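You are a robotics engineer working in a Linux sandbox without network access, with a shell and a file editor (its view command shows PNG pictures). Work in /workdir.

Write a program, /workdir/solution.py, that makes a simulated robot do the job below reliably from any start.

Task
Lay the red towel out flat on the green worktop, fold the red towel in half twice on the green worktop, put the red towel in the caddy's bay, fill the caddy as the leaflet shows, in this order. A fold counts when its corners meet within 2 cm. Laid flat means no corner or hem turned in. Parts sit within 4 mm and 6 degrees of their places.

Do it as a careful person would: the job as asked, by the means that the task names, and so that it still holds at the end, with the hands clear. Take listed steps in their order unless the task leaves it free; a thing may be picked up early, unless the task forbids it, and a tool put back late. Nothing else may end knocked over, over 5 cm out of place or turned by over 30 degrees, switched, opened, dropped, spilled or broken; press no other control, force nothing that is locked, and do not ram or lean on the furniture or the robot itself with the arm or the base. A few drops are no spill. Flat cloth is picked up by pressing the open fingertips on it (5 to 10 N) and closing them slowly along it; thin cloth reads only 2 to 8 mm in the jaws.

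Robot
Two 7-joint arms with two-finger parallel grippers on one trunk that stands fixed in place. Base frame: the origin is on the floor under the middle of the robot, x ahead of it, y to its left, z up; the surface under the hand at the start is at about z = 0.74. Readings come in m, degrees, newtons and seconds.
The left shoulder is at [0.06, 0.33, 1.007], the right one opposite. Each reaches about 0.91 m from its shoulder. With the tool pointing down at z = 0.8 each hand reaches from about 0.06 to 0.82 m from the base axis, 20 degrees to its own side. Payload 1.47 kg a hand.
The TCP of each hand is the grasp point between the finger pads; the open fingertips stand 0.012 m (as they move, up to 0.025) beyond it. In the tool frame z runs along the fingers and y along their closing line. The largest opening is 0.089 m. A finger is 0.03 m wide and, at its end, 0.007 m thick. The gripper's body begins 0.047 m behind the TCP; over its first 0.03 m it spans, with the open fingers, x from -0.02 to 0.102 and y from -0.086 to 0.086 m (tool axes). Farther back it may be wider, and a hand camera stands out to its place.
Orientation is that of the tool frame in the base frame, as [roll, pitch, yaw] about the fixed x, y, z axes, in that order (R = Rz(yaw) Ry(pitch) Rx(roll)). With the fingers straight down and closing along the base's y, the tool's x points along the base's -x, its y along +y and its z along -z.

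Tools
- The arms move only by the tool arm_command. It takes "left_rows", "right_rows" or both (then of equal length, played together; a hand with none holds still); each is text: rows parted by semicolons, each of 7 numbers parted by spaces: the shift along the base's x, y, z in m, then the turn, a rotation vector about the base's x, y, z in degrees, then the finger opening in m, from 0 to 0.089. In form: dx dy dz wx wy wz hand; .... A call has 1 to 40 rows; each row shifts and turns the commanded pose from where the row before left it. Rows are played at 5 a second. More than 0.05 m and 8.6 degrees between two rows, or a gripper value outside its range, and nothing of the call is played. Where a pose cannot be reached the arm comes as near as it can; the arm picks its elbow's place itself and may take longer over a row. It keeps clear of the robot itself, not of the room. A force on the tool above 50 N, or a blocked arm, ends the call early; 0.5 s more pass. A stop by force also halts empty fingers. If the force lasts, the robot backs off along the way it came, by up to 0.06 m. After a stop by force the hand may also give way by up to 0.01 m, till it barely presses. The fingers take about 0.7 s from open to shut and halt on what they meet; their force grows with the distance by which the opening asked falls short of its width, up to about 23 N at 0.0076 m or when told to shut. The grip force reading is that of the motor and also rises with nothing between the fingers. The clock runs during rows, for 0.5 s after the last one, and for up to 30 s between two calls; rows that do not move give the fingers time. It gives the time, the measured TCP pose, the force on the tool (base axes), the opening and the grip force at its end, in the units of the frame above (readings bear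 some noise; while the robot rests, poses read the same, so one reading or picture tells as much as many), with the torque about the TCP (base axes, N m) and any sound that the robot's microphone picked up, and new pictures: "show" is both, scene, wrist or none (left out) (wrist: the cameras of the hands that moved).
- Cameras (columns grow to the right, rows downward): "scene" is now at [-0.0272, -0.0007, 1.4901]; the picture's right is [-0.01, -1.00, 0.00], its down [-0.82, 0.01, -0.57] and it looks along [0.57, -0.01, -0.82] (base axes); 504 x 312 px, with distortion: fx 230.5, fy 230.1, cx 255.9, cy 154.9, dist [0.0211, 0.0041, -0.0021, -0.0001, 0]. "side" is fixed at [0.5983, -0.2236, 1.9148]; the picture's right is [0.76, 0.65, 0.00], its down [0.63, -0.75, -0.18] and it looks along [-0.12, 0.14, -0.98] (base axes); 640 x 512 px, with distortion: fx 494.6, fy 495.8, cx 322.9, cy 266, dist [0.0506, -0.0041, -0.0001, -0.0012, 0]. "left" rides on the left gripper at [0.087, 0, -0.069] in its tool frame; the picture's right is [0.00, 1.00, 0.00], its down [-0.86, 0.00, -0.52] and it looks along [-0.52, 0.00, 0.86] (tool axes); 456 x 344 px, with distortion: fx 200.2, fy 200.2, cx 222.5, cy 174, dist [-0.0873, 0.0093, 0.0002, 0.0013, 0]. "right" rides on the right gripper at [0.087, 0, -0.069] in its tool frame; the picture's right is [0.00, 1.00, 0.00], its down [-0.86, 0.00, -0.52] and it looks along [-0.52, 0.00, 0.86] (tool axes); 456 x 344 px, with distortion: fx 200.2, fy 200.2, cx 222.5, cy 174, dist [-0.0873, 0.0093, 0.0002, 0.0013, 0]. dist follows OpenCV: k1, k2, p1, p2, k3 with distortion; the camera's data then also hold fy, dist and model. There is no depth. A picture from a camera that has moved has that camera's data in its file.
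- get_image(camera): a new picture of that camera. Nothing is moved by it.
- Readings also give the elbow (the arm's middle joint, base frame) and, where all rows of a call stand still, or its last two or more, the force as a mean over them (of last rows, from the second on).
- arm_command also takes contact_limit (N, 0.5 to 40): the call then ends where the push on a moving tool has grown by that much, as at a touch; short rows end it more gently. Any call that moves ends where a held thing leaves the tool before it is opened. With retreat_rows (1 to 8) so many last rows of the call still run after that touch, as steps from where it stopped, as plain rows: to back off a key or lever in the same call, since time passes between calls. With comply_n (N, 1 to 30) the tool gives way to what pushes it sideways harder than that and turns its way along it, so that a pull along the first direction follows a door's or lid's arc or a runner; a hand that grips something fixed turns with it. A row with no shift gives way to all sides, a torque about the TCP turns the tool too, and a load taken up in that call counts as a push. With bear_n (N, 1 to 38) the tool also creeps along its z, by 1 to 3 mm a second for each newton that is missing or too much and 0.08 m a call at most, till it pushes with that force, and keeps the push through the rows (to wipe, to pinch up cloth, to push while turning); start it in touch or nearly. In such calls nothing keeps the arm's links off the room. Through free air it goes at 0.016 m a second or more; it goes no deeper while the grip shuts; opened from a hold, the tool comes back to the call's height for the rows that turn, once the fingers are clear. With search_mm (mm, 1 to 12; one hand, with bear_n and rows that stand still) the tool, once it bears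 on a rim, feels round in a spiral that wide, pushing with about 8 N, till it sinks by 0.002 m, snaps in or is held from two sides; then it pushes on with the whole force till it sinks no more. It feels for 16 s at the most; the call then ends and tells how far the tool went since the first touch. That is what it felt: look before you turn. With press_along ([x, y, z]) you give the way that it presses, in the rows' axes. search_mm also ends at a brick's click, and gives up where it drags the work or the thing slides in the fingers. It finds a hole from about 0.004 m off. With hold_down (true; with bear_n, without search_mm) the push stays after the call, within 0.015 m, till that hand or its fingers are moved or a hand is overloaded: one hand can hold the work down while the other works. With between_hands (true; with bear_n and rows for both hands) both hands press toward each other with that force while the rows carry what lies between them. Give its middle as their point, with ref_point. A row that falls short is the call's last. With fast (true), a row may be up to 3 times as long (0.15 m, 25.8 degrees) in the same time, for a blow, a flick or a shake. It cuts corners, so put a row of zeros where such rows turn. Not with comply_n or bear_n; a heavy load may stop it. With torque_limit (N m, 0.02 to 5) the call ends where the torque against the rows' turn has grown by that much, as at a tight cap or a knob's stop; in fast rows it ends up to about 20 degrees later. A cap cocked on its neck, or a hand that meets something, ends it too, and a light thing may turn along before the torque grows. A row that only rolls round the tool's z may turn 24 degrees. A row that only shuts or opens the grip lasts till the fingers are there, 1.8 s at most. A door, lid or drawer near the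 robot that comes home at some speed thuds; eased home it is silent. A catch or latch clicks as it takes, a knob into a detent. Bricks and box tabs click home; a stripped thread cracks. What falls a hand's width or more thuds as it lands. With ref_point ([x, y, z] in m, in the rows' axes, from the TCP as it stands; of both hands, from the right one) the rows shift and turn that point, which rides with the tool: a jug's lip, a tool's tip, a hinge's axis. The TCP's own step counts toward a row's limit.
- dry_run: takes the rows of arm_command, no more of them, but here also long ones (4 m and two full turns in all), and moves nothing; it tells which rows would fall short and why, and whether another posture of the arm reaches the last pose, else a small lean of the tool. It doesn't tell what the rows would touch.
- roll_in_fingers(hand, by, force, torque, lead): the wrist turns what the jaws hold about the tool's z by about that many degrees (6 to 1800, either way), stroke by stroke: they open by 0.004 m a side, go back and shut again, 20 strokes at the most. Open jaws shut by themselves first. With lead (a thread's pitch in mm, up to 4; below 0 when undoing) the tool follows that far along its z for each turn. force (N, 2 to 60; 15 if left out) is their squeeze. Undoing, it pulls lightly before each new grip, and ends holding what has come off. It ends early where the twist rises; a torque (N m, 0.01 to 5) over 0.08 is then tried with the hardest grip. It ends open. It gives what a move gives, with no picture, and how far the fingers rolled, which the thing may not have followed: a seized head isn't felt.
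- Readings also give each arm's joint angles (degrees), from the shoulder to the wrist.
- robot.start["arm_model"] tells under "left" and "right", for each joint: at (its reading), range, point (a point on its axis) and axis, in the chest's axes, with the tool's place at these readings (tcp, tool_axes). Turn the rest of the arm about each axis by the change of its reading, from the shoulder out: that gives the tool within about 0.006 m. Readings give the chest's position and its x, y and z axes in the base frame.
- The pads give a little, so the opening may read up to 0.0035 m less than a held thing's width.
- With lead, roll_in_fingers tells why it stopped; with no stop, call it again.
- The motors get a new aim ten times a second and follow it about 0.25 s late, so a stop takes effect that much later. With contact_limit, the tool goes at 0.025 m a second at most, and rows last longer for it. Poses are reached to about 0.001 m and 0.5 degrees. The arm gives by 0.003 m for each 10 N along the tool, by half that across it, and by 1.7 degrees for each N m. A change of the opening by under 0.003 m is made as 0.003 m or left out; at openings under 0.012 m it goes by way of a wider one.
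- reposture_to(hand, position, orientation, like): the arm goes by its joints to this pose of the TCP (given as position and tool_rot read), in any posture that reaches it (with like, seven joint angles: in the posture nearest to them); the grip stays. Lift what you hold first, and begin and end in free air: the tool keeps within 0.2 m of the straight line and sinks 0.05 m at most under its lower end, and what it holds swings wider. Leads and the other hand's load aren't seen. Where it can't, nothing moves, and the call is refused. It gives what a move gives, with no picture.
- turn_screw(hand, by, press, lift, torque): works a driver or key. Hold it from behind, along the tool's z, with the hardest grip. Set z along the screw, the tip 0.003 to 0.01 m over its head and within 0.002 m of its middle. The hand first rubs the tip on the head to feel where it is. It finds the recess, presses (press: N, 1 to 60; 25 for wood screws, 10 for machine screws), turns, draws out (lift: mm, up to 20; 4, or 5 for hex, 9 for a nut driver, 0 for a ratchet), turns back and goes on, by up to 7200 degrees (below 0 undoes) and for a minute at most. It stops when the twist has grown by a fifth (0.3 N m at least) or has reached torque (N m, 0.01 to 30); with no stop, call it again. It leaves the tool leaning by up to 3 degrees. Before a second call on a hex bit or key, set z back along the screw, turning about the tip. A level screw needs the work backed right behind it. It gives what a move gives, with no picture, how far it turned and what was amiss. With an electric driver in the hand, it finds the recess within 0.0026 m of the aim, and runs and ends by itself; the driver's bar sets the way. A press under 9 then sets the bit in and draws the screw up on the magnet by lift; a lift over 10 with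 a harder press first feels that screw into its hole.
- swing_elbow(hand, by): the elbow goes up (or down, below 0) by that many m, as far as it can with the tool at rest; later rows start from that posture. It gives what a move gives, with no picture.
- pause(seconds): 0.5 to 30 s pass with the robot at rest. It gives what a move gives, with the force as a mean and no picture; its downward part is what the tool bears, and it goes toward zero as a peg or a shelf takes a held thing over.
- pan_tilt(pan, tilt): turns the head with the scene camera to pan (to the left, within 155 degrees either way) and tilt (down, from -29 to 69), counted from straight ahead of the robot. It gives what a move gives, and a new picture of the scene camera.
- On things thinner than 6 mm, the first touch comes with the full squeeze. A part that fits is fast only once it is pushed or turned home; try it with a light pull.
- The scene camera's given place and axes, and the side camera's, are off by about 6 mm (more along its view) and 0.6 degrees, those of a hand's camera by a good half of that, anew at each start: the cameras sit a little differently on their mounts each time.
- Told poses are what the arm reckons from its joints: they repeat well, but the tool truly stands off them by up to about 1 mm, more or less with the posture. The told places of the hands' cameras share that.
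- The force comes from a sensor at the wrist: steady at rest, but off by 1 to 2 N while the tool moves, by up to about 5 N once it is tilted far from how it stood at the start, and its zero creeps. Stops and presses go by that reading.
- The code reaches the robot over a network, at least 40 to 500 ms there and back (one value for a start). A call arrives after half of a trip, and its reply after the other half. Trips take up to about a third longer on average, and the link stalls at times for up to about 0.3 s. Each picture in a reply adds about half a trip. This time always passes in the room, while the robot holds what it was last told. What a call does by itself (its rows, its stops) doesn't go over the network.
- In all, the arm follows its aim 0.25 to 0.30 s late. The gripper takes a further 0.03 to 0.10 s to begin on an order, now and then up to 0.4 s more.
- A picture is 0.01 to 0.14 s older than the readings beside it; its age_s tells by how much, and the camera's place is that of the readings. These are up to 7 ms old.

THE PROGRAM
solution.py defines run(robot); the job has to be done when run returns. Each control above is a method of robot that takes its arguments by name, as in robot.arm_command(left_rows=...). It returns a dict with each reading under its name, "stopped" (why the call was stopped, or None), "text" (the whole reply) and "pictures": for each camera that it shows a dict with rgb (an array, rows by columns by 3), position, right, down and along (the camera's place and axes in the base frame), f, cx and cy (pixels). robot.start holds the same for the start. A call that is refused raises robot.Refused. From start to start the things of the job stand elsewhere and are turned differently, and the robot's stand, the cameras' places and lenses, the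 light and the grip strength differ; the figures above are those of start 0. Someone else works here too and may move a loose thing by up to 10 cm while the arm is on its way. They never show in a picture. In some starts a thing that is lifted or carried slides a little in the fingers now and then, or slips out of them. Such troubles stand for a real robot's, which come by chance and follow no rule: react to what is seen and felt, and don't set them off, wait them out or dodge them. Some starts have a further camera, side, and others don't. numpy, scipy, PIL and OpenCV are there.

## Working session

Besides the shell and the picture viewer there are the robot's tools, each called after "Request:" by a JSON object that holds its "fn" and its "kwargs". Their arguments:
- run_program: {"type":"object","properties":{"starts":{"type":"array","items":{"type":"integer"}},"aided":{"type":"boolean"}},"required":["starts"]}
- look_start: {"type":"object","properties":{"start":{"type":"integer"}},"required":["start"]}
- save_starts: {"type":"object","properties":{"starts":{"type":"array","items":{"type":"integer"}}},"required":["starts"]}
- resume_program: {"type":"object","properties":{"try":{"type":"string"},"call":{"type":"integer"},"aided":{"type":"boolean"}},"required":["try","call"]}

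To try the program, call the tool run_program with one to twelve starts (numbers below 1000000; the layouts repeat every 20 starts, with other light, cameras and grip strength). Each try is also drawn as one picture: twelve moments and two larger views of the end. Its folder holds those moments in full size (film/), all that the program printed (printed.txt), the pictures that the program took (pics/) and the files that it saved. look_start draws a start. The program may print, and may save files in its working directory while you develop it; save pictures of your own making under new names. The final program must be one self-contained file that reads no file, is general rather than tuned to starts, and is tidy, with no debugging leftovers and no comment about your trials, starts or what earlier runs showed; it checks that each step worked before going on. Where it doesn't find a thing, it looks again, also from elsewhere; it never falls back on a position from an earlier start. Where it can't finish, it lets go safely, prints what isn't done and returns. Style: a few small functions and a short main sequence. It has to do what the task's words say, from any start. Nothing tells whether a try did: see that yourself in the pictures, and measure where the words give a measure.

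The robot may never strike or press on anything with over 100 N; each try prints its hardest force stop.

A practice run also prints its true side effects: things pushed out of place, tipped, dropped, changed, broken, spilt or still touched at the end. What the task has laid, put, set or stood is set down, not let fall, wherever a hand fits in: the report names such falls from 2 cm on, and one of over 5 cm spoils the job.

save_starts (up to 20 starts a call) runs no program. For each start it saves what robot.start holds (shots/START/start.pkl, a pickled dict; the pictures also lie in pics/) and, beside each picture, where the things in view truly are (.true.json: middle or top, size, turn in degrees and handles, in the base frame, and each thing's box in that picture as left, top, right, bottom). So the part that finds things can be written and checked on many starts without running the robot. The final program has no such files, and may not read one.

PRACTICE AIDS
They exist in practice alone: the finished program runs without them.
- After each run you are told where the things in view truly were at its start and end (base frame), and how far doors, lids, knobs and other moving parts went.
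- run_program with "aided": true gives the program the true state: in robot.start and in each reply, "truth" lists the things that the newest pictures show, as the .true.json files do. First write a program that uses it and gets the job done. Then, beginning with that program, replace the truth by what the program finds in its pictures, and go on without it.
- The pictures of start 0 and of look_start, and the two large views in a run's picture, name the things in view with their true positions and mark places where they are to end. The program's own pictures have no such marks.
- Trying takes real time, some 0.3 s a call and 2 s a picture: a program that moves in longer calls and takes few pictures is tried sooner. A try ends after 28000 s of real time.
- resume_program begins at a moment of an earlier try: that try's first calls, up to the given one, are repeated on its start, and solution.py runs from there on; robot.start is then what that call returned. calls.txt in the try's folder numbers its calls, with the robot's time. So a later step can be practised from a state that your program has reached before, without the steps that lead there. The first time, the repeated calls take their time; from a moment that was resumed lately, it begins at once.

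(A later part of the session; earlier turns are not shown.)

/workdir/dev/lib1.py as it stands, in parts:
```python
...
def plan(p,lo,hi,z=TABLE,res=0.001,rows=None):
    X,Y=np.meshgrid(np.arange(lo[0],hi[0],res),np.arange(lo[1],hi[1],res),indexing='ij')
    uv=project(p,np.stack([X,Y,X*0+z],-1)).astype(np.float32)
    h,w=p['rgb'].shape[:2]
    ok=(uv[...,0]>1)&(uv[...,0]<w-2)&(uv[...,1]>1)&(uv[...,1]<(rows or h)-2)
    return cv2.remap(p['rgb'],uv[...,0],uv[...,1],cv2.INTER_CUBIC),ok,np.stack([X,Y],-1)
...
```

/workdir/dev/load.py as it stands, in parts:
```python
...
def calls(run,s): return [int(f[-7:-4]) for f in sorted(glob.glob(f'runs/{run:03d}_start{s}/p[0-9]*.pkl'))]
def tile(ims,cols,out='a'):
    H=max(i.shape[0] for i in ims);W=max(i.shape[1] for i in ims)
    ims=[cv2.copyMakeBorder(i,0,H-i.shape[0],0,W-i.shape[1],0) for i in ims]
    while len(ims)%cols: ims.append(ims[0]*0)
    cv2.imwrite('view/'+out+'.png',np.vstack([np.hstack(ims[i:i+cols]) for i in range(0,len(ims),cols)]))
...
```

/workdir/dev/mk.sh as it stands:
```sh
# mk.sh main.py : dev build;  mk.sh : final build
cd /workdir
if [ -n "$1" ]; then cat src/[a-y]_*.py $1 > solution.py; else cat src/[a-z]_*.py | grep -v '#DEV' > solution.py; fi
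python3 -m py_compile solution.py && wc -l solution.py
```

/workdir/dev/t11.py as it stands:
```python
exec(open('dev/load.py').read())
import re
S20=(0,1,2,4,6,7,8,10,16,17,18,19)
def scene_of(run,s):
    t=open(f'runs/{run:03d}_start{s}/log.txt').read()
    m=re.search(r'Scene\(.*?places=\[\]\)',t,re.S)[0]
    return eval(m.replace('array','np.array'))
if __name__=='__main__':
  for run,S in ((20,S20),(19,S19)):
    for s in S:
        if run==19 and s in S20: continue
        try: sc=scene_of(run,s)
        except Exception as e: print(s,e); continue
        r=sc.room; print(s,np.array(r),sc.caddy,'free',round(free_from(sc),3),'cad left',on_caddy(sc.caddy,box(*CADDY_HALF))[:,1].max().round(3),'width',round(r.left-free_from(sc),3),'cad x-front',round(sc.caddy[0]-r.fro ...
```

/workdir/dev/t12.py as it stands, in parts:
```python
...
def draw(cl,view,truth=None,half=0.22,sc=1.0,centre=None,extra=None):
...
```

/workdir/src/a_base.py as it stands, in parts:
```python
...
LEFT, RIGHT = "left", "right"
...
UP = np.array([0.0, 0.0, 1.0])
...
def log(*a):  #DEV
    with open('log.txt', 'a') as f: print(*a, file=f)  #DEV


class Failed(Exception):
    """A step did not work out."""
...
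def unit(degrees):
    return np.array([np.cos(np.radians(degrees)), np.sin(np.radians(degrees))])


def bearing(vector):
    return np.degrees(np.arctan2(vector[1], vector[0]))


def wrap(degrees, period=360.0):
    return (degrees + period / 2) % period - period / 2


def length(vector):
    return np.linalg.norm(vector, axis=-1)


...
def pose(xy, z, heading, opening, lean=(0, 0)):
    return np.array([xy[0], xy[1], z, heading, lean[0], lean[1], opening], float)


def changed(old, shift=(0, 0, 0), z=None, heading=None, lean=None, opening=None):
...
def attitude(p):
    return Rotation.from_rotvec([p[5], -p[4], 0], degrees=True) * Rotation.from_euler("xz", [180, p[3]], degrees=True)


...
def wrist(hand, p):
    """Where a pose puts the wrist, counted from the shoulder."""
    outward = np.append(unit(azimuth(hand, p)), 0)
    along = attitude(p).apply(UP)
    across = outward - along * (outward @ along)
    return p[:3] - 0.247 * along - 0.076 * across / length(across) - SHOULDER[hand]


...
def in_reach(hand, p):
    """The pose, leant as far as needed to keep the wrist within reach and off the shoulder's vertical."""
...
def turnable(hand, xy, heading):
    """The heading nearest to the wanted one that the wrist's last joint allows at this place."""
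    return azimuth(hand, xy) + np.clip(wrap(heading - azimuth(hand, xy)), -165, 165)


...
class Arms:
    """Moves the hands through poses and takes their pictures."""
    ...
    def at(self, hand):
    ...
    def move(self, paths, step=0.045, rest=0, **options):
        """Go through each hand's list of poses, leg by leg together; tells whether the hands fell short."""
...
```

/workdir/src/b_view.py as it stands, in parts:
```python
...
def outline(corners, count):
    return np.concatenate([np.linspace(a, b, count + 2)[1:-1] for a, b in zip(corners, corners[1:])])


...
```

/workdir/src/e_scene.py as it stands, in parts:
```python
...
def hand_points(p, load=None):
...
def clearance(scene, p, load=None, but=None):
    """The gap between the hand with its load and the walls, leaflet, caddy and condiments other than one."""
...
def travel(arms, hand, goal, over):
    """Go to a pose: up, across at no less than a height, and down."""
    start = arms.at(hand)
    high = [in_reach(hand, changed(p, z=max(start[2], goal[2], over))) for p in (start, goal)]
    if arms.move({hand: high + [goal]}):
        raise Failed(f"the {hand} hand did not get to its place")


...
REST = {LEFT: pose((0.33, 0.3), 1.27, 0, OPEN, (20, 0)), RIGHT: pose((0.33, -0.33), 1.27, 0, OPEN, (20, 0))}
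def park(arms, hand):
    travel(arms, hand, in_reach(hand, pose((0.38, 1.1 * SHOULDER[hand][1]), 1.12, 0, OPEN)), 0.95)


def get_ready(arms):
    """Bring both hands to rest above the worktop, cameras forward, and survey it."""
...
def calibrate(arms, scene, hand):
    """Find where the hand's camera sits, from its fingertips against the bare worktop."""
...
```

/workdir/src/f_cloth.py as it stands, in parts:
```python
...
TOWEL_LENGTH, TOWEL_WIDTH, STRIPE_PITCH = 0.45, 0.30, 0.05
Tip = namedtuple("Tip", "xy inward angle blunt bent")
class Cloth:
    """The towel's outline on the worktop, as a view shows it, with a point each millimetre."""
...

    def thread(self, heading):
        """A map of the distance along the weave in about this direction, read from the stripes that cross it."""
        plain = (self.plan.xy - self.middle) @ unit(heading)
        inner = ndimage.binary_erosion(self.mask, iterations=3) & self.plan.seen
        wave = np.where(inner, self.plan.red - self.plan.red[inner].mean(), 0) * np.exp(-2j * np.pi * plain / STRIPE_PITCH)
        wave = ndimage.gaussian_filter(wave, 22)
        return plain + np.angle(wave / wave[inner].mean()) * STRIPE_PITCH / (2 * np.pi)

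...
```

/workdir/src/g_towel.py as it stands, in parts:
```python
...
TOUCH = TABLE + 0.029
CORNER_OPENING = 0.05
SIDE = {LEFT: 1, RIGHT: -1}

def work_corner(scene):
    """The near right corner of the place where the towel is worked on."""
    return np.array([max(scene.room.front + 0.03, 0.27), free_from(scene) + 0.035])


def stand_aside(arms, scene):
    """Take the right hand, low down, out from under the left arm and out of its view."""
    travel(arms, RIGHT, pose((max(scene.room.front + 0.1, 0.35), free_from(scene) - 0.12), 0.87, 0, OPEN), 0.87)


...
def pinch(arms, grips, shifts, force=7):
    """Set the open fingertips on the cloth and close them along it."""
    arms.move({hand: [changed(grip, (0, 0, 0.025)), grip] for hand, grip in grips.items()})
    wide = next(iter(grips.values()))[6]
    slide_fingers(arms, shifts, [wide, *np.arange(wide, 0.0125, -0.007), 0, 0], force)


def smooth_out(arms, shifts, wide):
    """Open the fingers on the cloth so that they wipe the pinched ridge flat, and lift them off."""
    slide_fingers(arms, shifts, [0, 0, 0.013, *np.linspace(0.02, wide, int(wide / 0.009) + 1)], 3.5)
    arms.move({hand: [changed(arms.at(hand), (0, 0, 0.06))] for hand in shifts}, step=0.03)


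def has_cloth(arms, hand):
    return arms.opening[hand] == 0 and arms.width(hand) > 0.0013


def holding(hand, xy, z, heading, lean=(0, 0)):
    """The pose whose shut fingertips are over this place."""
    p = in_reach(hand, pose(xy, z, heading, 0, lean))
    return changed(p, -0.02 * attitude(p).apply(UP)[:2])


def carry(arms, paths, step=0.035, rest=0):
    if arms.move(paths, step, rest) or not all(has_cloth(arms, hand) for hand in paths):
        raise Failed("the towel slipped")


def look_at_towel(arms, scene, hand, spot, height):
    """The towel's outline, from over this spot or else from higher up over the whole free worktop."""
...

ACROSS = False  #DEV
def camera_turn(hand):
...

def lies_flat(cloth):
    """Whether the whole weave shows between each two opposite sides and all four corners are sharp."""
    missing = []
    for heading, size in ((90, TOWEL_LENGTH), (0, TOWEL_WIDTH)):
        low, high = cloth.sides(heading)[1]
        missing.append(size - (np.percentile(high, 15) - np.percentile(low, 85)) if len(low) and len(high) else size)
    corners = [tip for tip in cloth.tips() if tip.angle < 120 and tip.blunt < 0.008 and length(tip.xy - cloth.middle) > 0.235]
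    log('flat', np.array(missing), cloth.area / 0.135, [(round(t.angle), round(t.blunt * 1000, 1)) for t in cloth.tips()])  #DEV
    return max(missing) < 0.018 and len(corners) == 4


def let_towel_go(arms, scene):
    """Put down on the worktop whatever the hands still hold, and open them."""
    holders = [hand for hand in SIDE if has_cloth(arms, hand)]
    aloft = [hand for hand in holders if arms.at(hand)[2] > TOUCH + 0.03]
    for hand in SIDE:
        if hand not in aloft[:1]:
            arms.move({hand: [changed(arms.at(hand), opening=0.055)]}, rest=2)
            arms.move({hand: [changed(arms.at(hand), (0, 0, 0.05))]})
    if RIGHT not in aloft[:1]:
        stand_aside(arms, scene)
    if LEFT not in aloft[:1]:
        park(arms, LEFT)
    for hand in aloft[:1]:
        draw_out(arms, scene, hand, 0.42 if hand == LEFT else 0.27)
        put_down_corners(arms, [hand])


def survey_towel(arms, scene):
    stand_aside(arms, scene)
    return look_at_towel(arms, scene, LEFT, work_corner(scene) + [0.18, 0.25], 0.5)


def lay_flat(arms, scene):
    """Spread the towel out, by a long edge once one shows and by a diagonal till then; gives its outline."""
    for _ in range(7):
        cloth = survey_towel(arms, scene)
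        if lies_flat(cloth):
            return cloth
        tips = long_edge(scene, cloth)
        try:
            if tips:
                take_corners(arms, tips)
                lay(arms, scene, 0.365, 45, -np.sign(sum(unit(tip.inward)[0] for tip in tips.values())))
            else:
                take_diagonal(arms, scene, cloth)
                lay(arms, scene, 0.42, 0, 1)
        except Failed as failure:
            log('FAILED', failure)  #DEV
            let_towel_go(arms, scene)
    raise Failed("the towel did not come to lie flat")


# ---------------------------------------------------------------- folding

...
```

View /workdir/view/a.png

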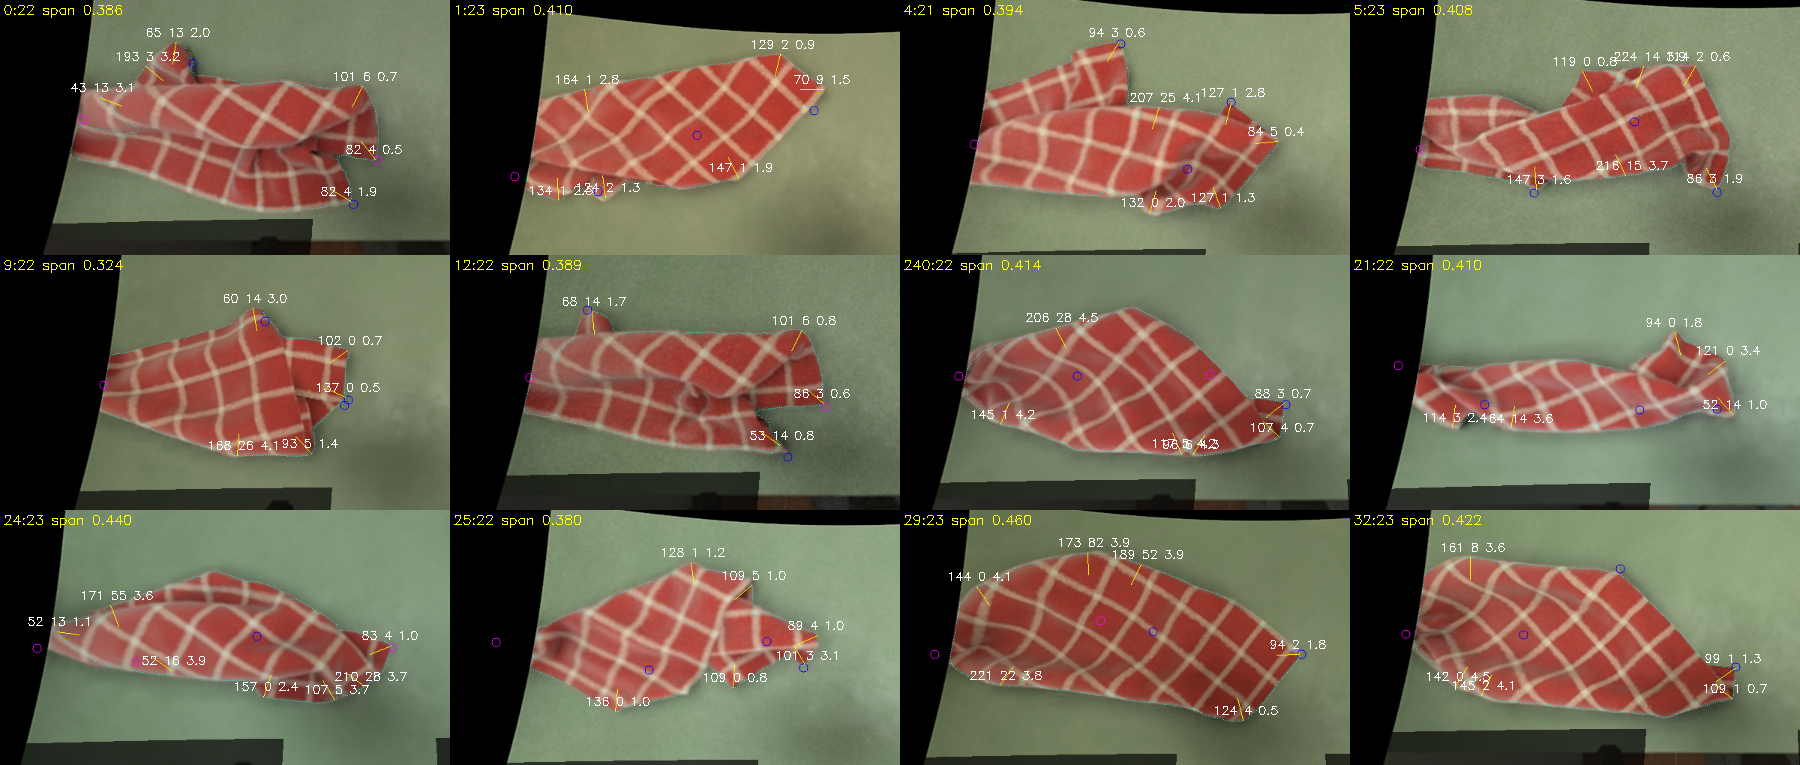

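```bash
cd /workdir && cp src/g_towel.py dev/g_towel_022.py && python3 - <<'E'
s=open('src/g_towel.py').read()
a=s.index('ACROSS = False'); b=s.index('def lies_flat')
new='''INSET, CORNER_OPENING = 0.036, 0.05


def corner_grip(hand, tip):
    """The pose that pinches a ridge along a corner's diagonal; both cameras face to the left."""
    xy = tip.xy + unit(tip.inward) * INSET
    return pose(xy, TOUCH, turnable(hand, xy, tip.inward + (180 if hand == LEFT else 0)), CORNER_OPENING)


def can_pinch(scene, hand, tip):
    grip = corner_grip(hand, tip)
    return 0.12 < length(wrist(hand, grip)) < 0.66 and clearance(scene, grip) > 0.005 and grip[0] > scene.room.front + 0.02


def flaw(tip):
    """How unlike a flat corner of the towel a tip of the outline is."""
    return abs(tip.angle - 92) / 50 + 100 * tip.bent + 30 * tip.blunt


def take_corners(arms, tips):
    """Pinch a tip with each hand."""
    grips = {hand: in_reach(hand, corner_grip(hand, tip)) for hand, tip in tips.items()}
    for hand, grip in grips.items():
        log('corner', hand, tips[hand])  #DEV
        travel(arms, hand, changed(grip, z=0.83), 0.86)
    pinch(arms, grips, dict.fromkeys(grips, np.zeros(2)))
    if not all(has_cloth(arms, hand) for hand in grips):
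        raise Failed("a corner of the towel was missed")


def best_tip(scene, hand, cloth, cost):
    """The tip that costs least of those that the hand can pinch, or else a place on the rim."""
    rim = [Tip(xy, bearing(cloth.middle - xy), 180, 0.02, 0.01) for xy in cloth.edge[cloth.visible][::30]]
    for tip in sorted(cloth.tips(), key=cost) + sorted(rim, key=cost):
        if can_pinch(scene, hand, tip):
            return tip
    raise Failed("the towel lies out of reach")


def put_down_corners(arms, hands):
    arms.move({hand: [changed(arms.at(hand), z=TOUCH)] for hand in hands}, 0.008)
    smooth_out(arms, dict.fromkeys(hands, np.zeros(2)), 1.1 * CORNER_OPENING)


def take_diagonal(arms, scene, heap):
    """Get two opposite corners into the hands: the right one draws the nearer aside to make room for the left."""
    tips = heap.tips()
    pairs = [(a, b) for a in tips for b in tips if (a.xy - b.xy) @ unit(45) > 0] or [(None, None)]
    _, near = min(pairs, key=lambda p: flaw(p[0]) + flaw(p[1]) - 8 * length(p[0].xy - p[1].xy) if p[0] else 0)
    take_corners(arms, {RIGHT: best_tip(scene, RIGHT, heap, lambda tip: length(tip.xy - near.xy) if near else tip.xy[1])})
    here = arms.at(RIGHT)
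    carry(arms, {RIGHT: [holding(RIGHT, here[:2], 0.8, here[3]), holding(RIGHT, work_corner(scene) + [0.1, 0.04], 0.79, 75)]}, 0.025)
    held = arms.at(RIGHT)[:2]
    cloth = look_at_towel(arms, scene, LEFT, held + [0.1, 0.27], 0.4)
    log('span', length(cloth.edge - held).max())  #DEV
    take_corners(arms, {LEFT: best_tip(scene, LEFT, cloth, lambda tip: flaw(tip) - 10 * length(tip.xy - held))})


def take_neighbour(arms, scene):
    """Let go with the right hand and take the corner that shares a long edge with the left hand's."""
    put_down_corners(arms, [RIGHT])
    held = arms.at(LEFT)[:2]
    cloth = look_at_towel(arms, scene, RIGHT, held - [0.17, 0.35], 0.36)
    log('neighbour')  #DEV
    take_corners(arms, {RIGHT: best_tip(scene, RIGHT, cloth, lambda tip: flaw(tip) + 10 * abs(length(tip.xy - held) - 0.42))})


def long_edge(scene, cloth):
    """The two tips, by hand, that are most like the ends of a long edge running from side to side; or None."""
    def is_edge(left, right):
        line = bearing(left.xy - right.xy)
        slants = wrap(line + 180 - left.inward), wrap(right.inward - line)
        return (abs(line - 90) < 40 and 0.37 < length(left.xy - right.xy) < 0.48 and slants[0] * slants[1] > 0
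                and all(22 < abs(slant) < 70 for slant in slants) and abs(wrap(cloth.weave() - line, 90)) < 18)

    tips = cloth.tips()
    pairs = [(left, right) for left in tips for right in tips
             if is_edge(left, right) and can_pinch(scene, LEFT, left) and can_pinch(scene, RIGHT, right)]
    log('pairs', sorted(round(flaw(p[0]) + flaw(p[1]), 2) for p in pairs))  #DEV
    return dict(zip(SIDE, min(pairs, key=lambda pair: flaw(pair[0]) + flaw(pair[1])))) if pairs else None


def stretch(arms, widest):
    """Lift the held corners a little and draw them apart till the cloth is taut; gives the span between the hands."""
    def span():
        return length(fingertips(arms.at(LEFT)) - fingertips(arms.at(RIGHT)))

    carry(arms, {hand: [changed(arms.at(hand), z=0.83)] for hand in SIDE}, 0.03)
    apart = unit(bearing(arms.at(LEFT) - arms.at(RIGHT))) * max(widest - span(), 0) / 2
    taut = arms.move({hand: [changed(arms.at(hand), side * apart)] for hand, side in SIDE.items()}, 0.003, contact_limit=3)
    log('stretch', span(), taut)  #DEV
    return span() - 0.006 * taut


def lay(arms, scene, widest, slant, way):
    """Hang the towel taut between the hands, then draw it out on the worktop away from the robot (way 1) or toward it (-1).

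    The slant is the angle between the held corners' diagonals and the line between the hands.
    """
    def through(*legs):
        return {hand: [holding(hand, (start + way * ahead, middle + side * span / 2), z, 90 - side * way * slant) for ahead, z in legs]
                for hand, side in SIDE.items()}

    front, middle = scene.room.front, work_corner(scene)[1] + TOWEL_LENGTH / 2
    start = max(front - 0.03, 0.25) if way > 0 else max(front + 0.075, 0.3) + 0.35
    span = stretch(arms, widest)
    carry(arms, through((0, 1.07)), 0.04, 2)
    log('lay', way, span); HANG(arms)  #DEV
    carry(arms, through((0, 1.045), (0.13, 0.985), (0.335, 0.795), (0.35, TOUCH + 0.004)), 0.03)


'''
s=s[:a]+new+s[b:]
s=s.replace('CORNER_OPENING = 0.05\nSIDE','SIDE')
s=s.replace('''def carry(arms''','''def fingertips(p):
    return (p[:3] + 0.02 * attitude(p).apply(UP))[:2]


def carry(arms''')
a=s.index('def let_towel_go'); b=s.index('# ---------------------------------------------------------------- folding')
s=s[:a]+'''def let_towel_go(arms, scene):
    """Put down on the worktop whatever the hands still hold, and open them."""
    aloft = [hand for hand in SIDE if has_cloth(arms, hand) and arms.at(hand)[2] > TOUCH + 0.07][:1]
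    for hand in SIDE:
        if hand not in aloft:
            arms.move({hand: [changed(arms.at(hand), opening=0.055)]}, rest=2)
            arms.move({hand: [changed(arms.at(hand), (0, 0, 0.05))]})
    if RIGHT not in aloft:
        stand_aside(arms, scene)
    if LEFT not in aloft:
        park(arms, LEFT)
    for hand in aloft:
        x, y = work_corner(scene) + [0.14, 0.23]
        arms.move({hand: [holding(hand, (x, y + SIDE[hand] * out), z, 90) for out, z in ((-0.1, 1.2), (0.1, 0.9), (0.2, 0.79))]}, 0.035)
        put_down_corners(arms, [hand])


def survey_towel(arms, scene):
    stand_aside(arms, scene)
    return look_at_towel(arms, scene, LEFT, work_corner(scene) + [0.18, 0.25], 0.5)


def lay_flat(arms, scene):
    """Spread the towel out by a long edge, which a diagonal brings to light if none shows; gives its outline."""
    for _ in range(4):
        cloth = survey_towel(arms, scene)
        if lies_flat(cloth):
            return cloth
        tips = long_edge(scene, cloth)
        try:
            if tips:
                take_corners(arms, tips)
            else:
                take_diagonal(arms, scene, cloth)
                lay(arms, scene, 0.48, 0, 1)
                take_neighbour(arms, scene)
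            lay(arms, scene, 0.415, 45, -np.sign(unit(tips[LEFT].inward)[0]) if tips else -1)
            put_down_corners(arms, SIDE)
        except Failed as failure:
            log('FAILED', failure)  #DEV
            let_towel_go(arms, scene)
    raise Failed("the towel did not come to lie flat")


'''+s[b:]
open('src/g_towel.py','w').write(s)
s=open('src/f_cloth.py').read()
s=s.replace('''    def thread(self''','''    def weave(self):
        """The bearing, up to a quarter turn, along which most of the stripes run."""
        inner = ndimage.binary_erosion(self.mask, iterations=8) & self.plan.seen
        slope = np.gradient(ndimage.gaussian_filter(np.nan_to_num(self.plan.red), 2))
        slope = (slope[0] + 1j * slope[1])[inner]
        return np.angle(np.sum(slope ** 4 / (abs(slope) ** 2 + 1e-9)), deg=True) / 4

    def thread(self''')
open('src/f_cloth.py','w').write(s)
E
cat > dev/x5.py <<'E'

def HANG(arms):
    r=arms.robot.get_image(camera='scene'); arms.n+=1
    cv2.imwrite(f'h{arms.n:03d}.png',r['pictures']['scene']['rgb'][...,::-1])
def start_no():
    import re
    return int(re.findall(r'start(\d+)',os.getcwd())[-1])
def run(robot):
    global INSET,CORNER_OPENING
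    if start_no()>=20: INSET,CORNER_OPENING=0.028,0.045
    arms=Arms(robot)
    try:
        scene=get_ready(arms); log(scene)
        for h in REST: calibrate(arms,scene,h)
        flat=lay_flat(arms,scene); print('flat')
    except Failed as e: print(e); lies_flat(survey_towel(arms,scene))
E
sh dev/mk.sh dev/x5.py; cat > dev/t17.py <<'E'
exec(open('dev/t12.py').read().split("if __name__=='__main__':\n    ims")[0])
for run,s in [(22,0),(22,21),(21,2),(21,3),(22,24),(22,5),(21,7),(21,8),(22,29),(21,11),(22,32),(21,18)]:
    sc=scene_of(run,s); cs=[c for c in calls(run,s) if c>=13]; v=ld(run,s,cs[0]); cl=Cloth(v,sc); C=np.array(v.d['truth']['red towel']['own_corners'])[:,:2]
    tips=cl.tips(); pairs=[(a, b) for a in tips for b in tips if (a.xy - b.xy) @ unit(45) > 0]
    cost=lambda p: flaw(p[0]) + flaw(p[1]) - 8 * length(p[0].xy - p[1].xy)
    print(s,[([(int(length(C-t.xy).argmin()),int(length(C-t.xy).min()*1000)) for t in p],round(float(cost(p)),2)) for p in sorted(pairs,key=cost)[:2]], long_edge(sc,cl))
for s,cs in ((21,(37,52,71,85,103,117)),(32,(39,54,72)),(24,(39,55,87,105,121)),(29,(36,51,70,84))):
    sc=scene_of(22,s)
    for c in cs:
        cl=Cloth(ld(22,s,c),sc); e=long_edge(sc,cl); print(s,c,round(cl.weave()),e and [t.xy for t in e.values()])
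E
python3 dev/t17.py; grep -h ^flat runs/022_start21/log.txt | cut -c1-150
```

```text
1173 solution.py
0 [([(3, 5), (1, 3)], -1.93), ([(3, 5), (2, 12)], -1.25)] None
21 [([(3, 92), (0, 49)], -1.19), ([(0, 49), (2, 21)], -1.19)] None
2 [([(3, 4), (2, 14)], -1.28), ([(0, 87), (2, 14)], -1.25)] None
3 [([(0, 112), (2, 23)], -1.34), ([(0, 112), (1, 4)], -0.94)] None
24 [([(3, 4), (1, 4)], -1.97), ([(3, 4), (0, 62)], -1.58)] None
5 [([(3, 7), (1, 4)], -1.65), ([(3, 7), (2, 24)], -1.4)] None
7 [([(3, 3), (1, 2)], -1.08), ([(0, 40), (2, 13)], -1.0)] None
8 [([(3, 3), (1, 4)], -1.7), ([(3, 3), (2, 15)], -1.18)] None
29 [([(3, 9), (1, 1)], -1.92), ([(3, 9), (2, 29)], -1.37)] None
11 [([(0, 75), (2, 11)], -1.5), ([(3, 3), (2, 11)], -1.42)] None
32 [([(3, 7), (1, 4)], -1.73), ([(0, 64), (2, 26)], -1.34)] None
18 [([(0, 50), (2, 11)], -1.31), ([(0, 88), (2, 11)], -1.27)] None
21 37 21 [array([0.539, 0.278]), array([ 0.651, -0.094])]
21 52 -2 [array([0.676, 0.344]), array([ 0.631, -0.093])]
21 71 5 [array([0.448, 0.334]), array([ 0.471, -0.065])]
21 85 3 [array([0.68 , 0.366]), array([ 0.67 , -0.068])]
21 103 6 [array([0.719, 0.349]), array([ 0.736, -0.05 ])]
21 117 4 [array([0.676, 0.383]), array([ 0.689, -0.058])]
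32 39 -37 None
32 54 2 [array([0.56 , 0.508]), array([0.596, 0.089])]
32 72 0 [array([0.64 , 0.478]), array([0.627, 0.065])]
24 39 -33 None
24 55 12 [array([0.271, 0.423]), array([0.289, 0.042])]
24 87 -45 None
24 105 8 None
24 121 -3 [array([0.55, 0.42]), array([ 0.529, -0.006])]
29 36 -40 None
29 51 4 [array([0.492, 0.335]), array([ 0.554, -0.052])]
29 70 2 [array([0.387, 0.318]), array([ 0.362, -0.055])]
29 84 3 [array([0.521, 0.334]), array([ 0.515, -0.049])]
flat [0.331 0.101] 0.2768444444444444 [(153, np.float64(1.6)), (75, np.float64(4.2)), (104, np.float64(0.5)), (106, np.float64(4.2)), (111, np.float64
flat [0.368 0.226] 0.49241481481481475 [(91, np.float64(3.0)), (88, np.float64(6.8)), (106, np.float64(3.2)), (214, np.float64(19.3)), (66, np.float64
flat [0.025 0.057] 0.7852814814814814 [(121, np.float64(3.6)), (119, np.float64(1.8)), (82, np.float64(6.3)), (96, np.float64(3.4))]
flat [0.036 0.048] 0.8154444444444443 [(97, np.float64(6.0)), (89, np.float64(5.5)), (80, np.float64(2.1)), (91, np.float64(3.5))]
flat [0.022 0.046] 0.8137407407407407 [(130, np.float64(2.7)), (127, np.float64(2.3)), (99, np.float64(4.2)), (88, np.float64(0.7)), (87, np.float64(5
flat [0.353 0.049] 0.8029407407407406 [(98, np.float64(2.3)), (83, np.float64(7.1)), (84, np.float64(1.0)), (107, np.float64(2.7))]
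flat [0.011 0.026] 0.8437037037037036 [(80, np.float64(3.2)), (96, np.float64(2.9)), (85, np.float64(0.4)), (98, np.float64(4.0))]
```

```bash
cd /workdir && cat > dev/t18.py <<'E'
exec(open('dev/t12.py').read().split("if __name__=='__main__':\n    ims")[0])
ims=[]
for run,s in [(20,6),(20,10),(19,13),(19,14),(19,15),(20,16),(20,17),(20,19)]:
    try: sc=scene_of(run,s)
    except Exception as e: print(s,e); continue
    vs=[ld(run,s,c) for c in calls(run,s)]; v=[v for v in vs if v.d['hand']=='left'][-3:][0]; cl=Cloth(v,sc)
    im=draw(cl,v,v.d['truth']['red towel']['own_corners'],(0.19,0.16),1.3,(cl.edge.min(0)+cl.edge.max(0))/2); cv2.putText(im,str(s),(3,14),0,0.5,(0,255,255),1); ims.append(im)
tile(ims,4)
E
python3 dev/t18.py
```

```text
13 'NoneType' object is not subscriptable
14 'NoneType' object is not subscriptable
15 'NoneType' object is not subscriptable
```

View /workdir/view/a.png

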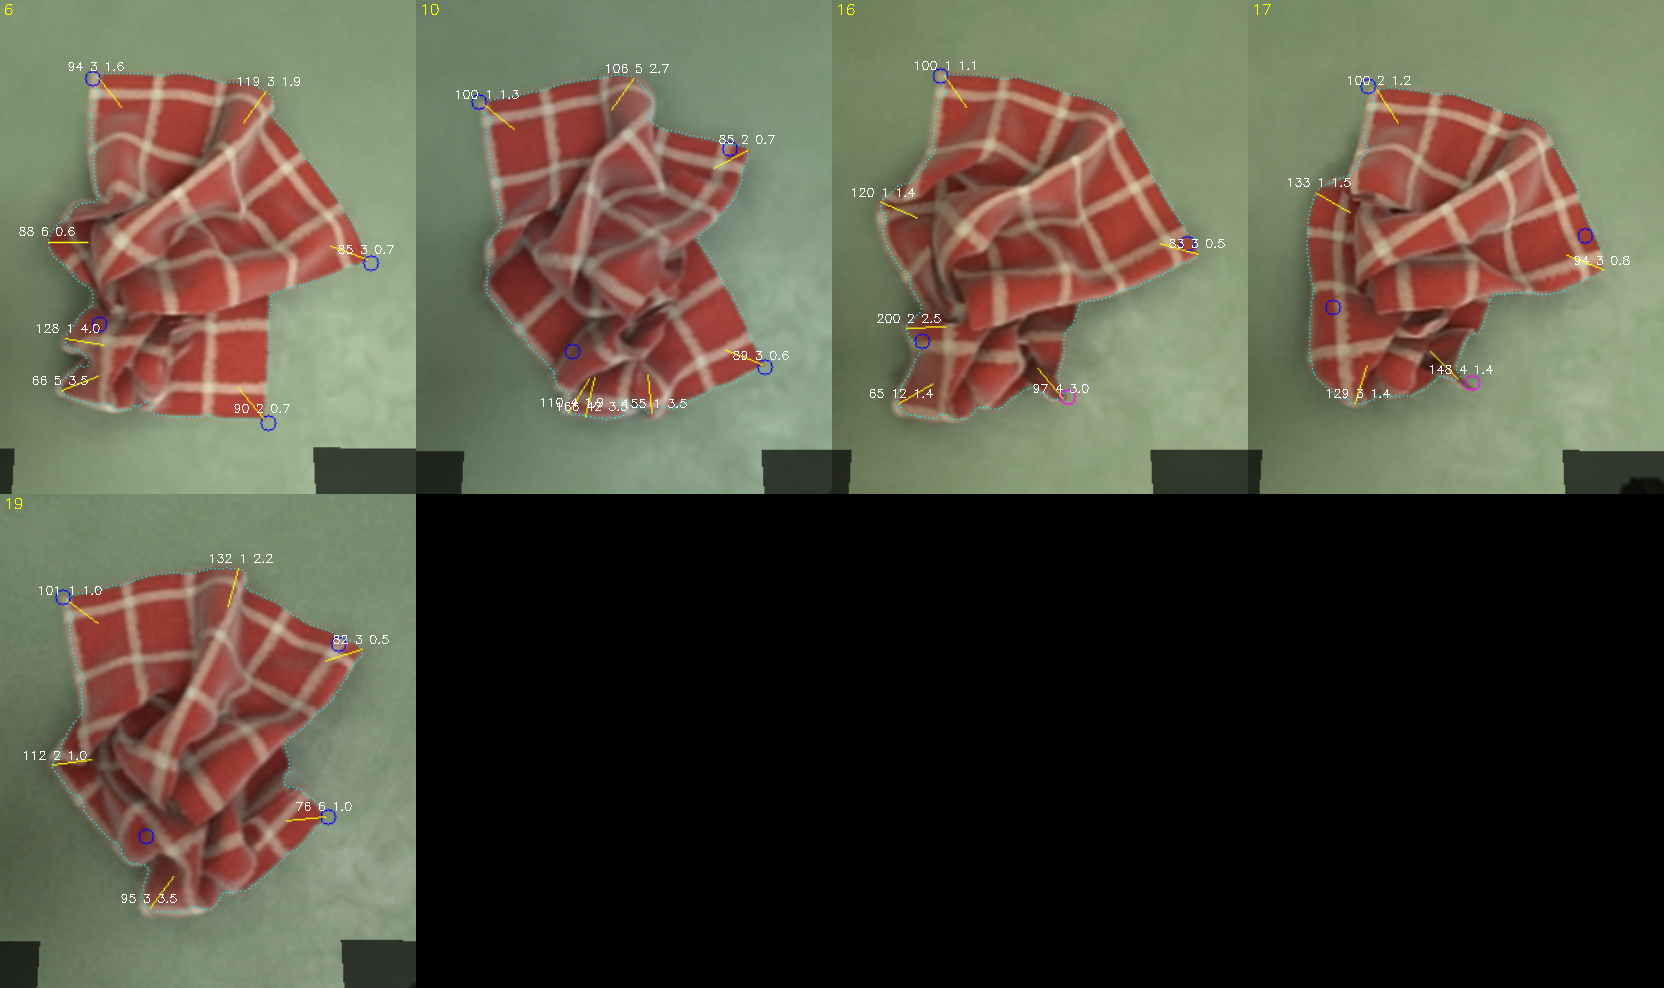

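```bash
cd /workdir
cat > dev/x5.py <<'E'

def HANG(arms):
    r=arms.robot.get_image(camera='scene'); arms.n+=1
    cv2.imwrite(f'h{arms.n:03d}.png',r['pictures']['scene']['rgb'][...,::-1])
def start_no():
    import re
    return int(re.findall(r'start(\d+)',os.getcwd())[-1])
def true_tip(arms,cloth,i):
    c=np.array(arms.things['red towel']['own_corners'][i][:2])
    t=min(cloth.tips(),key=lambda t:length(t.xy-c))
    return t if length(t.xy-c)<0.04 else Tip(c,bearing(cloth.middle-c),90,0,0)
def byQ(arms,scene,heap):
    take_corners(arms,{RIGHT:true_tip(arms,heap,1)})
    here = arms.at(RIGHT)
    carry(arms, {RIGHT: [holding(RIGHT, here[:2], 0.8, here[3]), holding(RIGHT, work_corner(scene) + [0.1, 0.04], 0.79, 75)]}, 0.025)
    cloth = look_at_towel(arms, scene, LEFT, arms.at(RIGHT)[:2] + [0.1, 0.27], 0.4); log('span')
    take_corners(arms,{LEFT:true_tip(arms,cloth,3)})
    lay(arms, scene, 0.48, 0, 1)
    take_neighbour(arms,scene)
def byV(arms,scene,heap,inset):
    a,b=true_tip(arms,heap,3),true_tip(arms,heap,2)
    gl=corner_grip(LEFT,a); xy=b.xy+unit(b.inward)*inset
    gr=pose(xy,TOUCH,turnable(RIGHT,xy,b.inward+180),CORNER_OPENING)
    for lean in (0,6,12,18):
        g={LEFT:changed(gl,lean=-lean*unit(gl[3])),RIGHT:changed(gr,lean=-lean*unit(gr[3]))}
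        g={h:in_reach(h,p) for h,p in g.items()}
        from scipy.spatial import cKDTree
        gap=cKDTree(hand_points(g[LEFT])).query(hand_points(g[RIGHT]))[0].min()
        if gap>0.02: break
    log('grips',g,gap,lean)
    for h,p in g.items(): travel(arms,h,changed(p,z=0.83),0.86)
    pinch(arms,g,dict.fromkeys(g,np.zeros(2)))
    span=stretch(arms,0.27)
    x,y=work_corner(scene)+[0.025,0.0]
    def at(dy,z): return {LEFT:holding(LEFT,(x,y+dy),z,135),RIGHT:holding(RIGHT,(x+span,y+dy),z,45)}
    def thr(*legs): return {h:[l[h] for l in legs] for h in SIDE}
    mid=(arms.at(LEFT)[:2]+arms.at(RIGHT)[:2])/2; line=bearing(arms.at(LEFT)-arms.at(RIGHT))
    def turnpose(share,z):
        m=mid+share*(np.array([x+span/2,y])-mid); l=line+share*(180-line)
        return {h:holding(h,m+s*unit(l)*span/2,z,l-45 if h==LEFT else l-135) for h,s in SIDE.items()}
    carry(arms,thr(turnpose(0.1,1.0),turnpose(0.35,1.2),turnpose(0.7,1.24),at(0,1.24)),0.04,2)
    HANG(arms)
    carry(arms,thr(at(0,1.195),at(0.14,1.14),at(0.28,0.98)),0.03)
    arms.move({RIGHT:[changed(arms.at(RIGHT),opening=0.05)]},rest=2)
    arms.move({RIGHT:[in_reach(RIGHT,changed(arms.at(RIGHT),(0,-0.15,0.06)))]})
    carry(arms,{LEFT:[holding(LEFT,(x,y+0.42),0.82,135),holding(LEFT,(x,y+0.45),0.785,135)]},0.03)
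    held = arms.at(LEFT)[:2]
    cloth = look_at_towel(arms, scene, RIGHT, held - [-0.1, 0.37], 0.4); log('neighbour')
    take_corners(arms, {RIGHT: true_tip(arms,cloth,0)})
def run(robot):
    n=start_no()
    arms=Arms(robot)
    try:
        scene=get_ready(arms); log(scene)
        for h in REST: calibrate(arms,scene,h)
        heap=survey_towel(arms,scene); lies_flat(heap)
        if n<20: byQ(arms,scene,heap)
        else: byV(arms,scene,heap,0.036 if n<40 else 0.06)
        lay(arms,scene,0.415,45,-1); put_down_corners(arms,SIDE)
    except Failed as e: print(e); log('FAILED',e); let_towel_go(arms,scene)
    lies_flat(survey_towel(arms,scene))
E
sh dev/mk.sh dev/x5.py
```

```text
1218 solution.py
```

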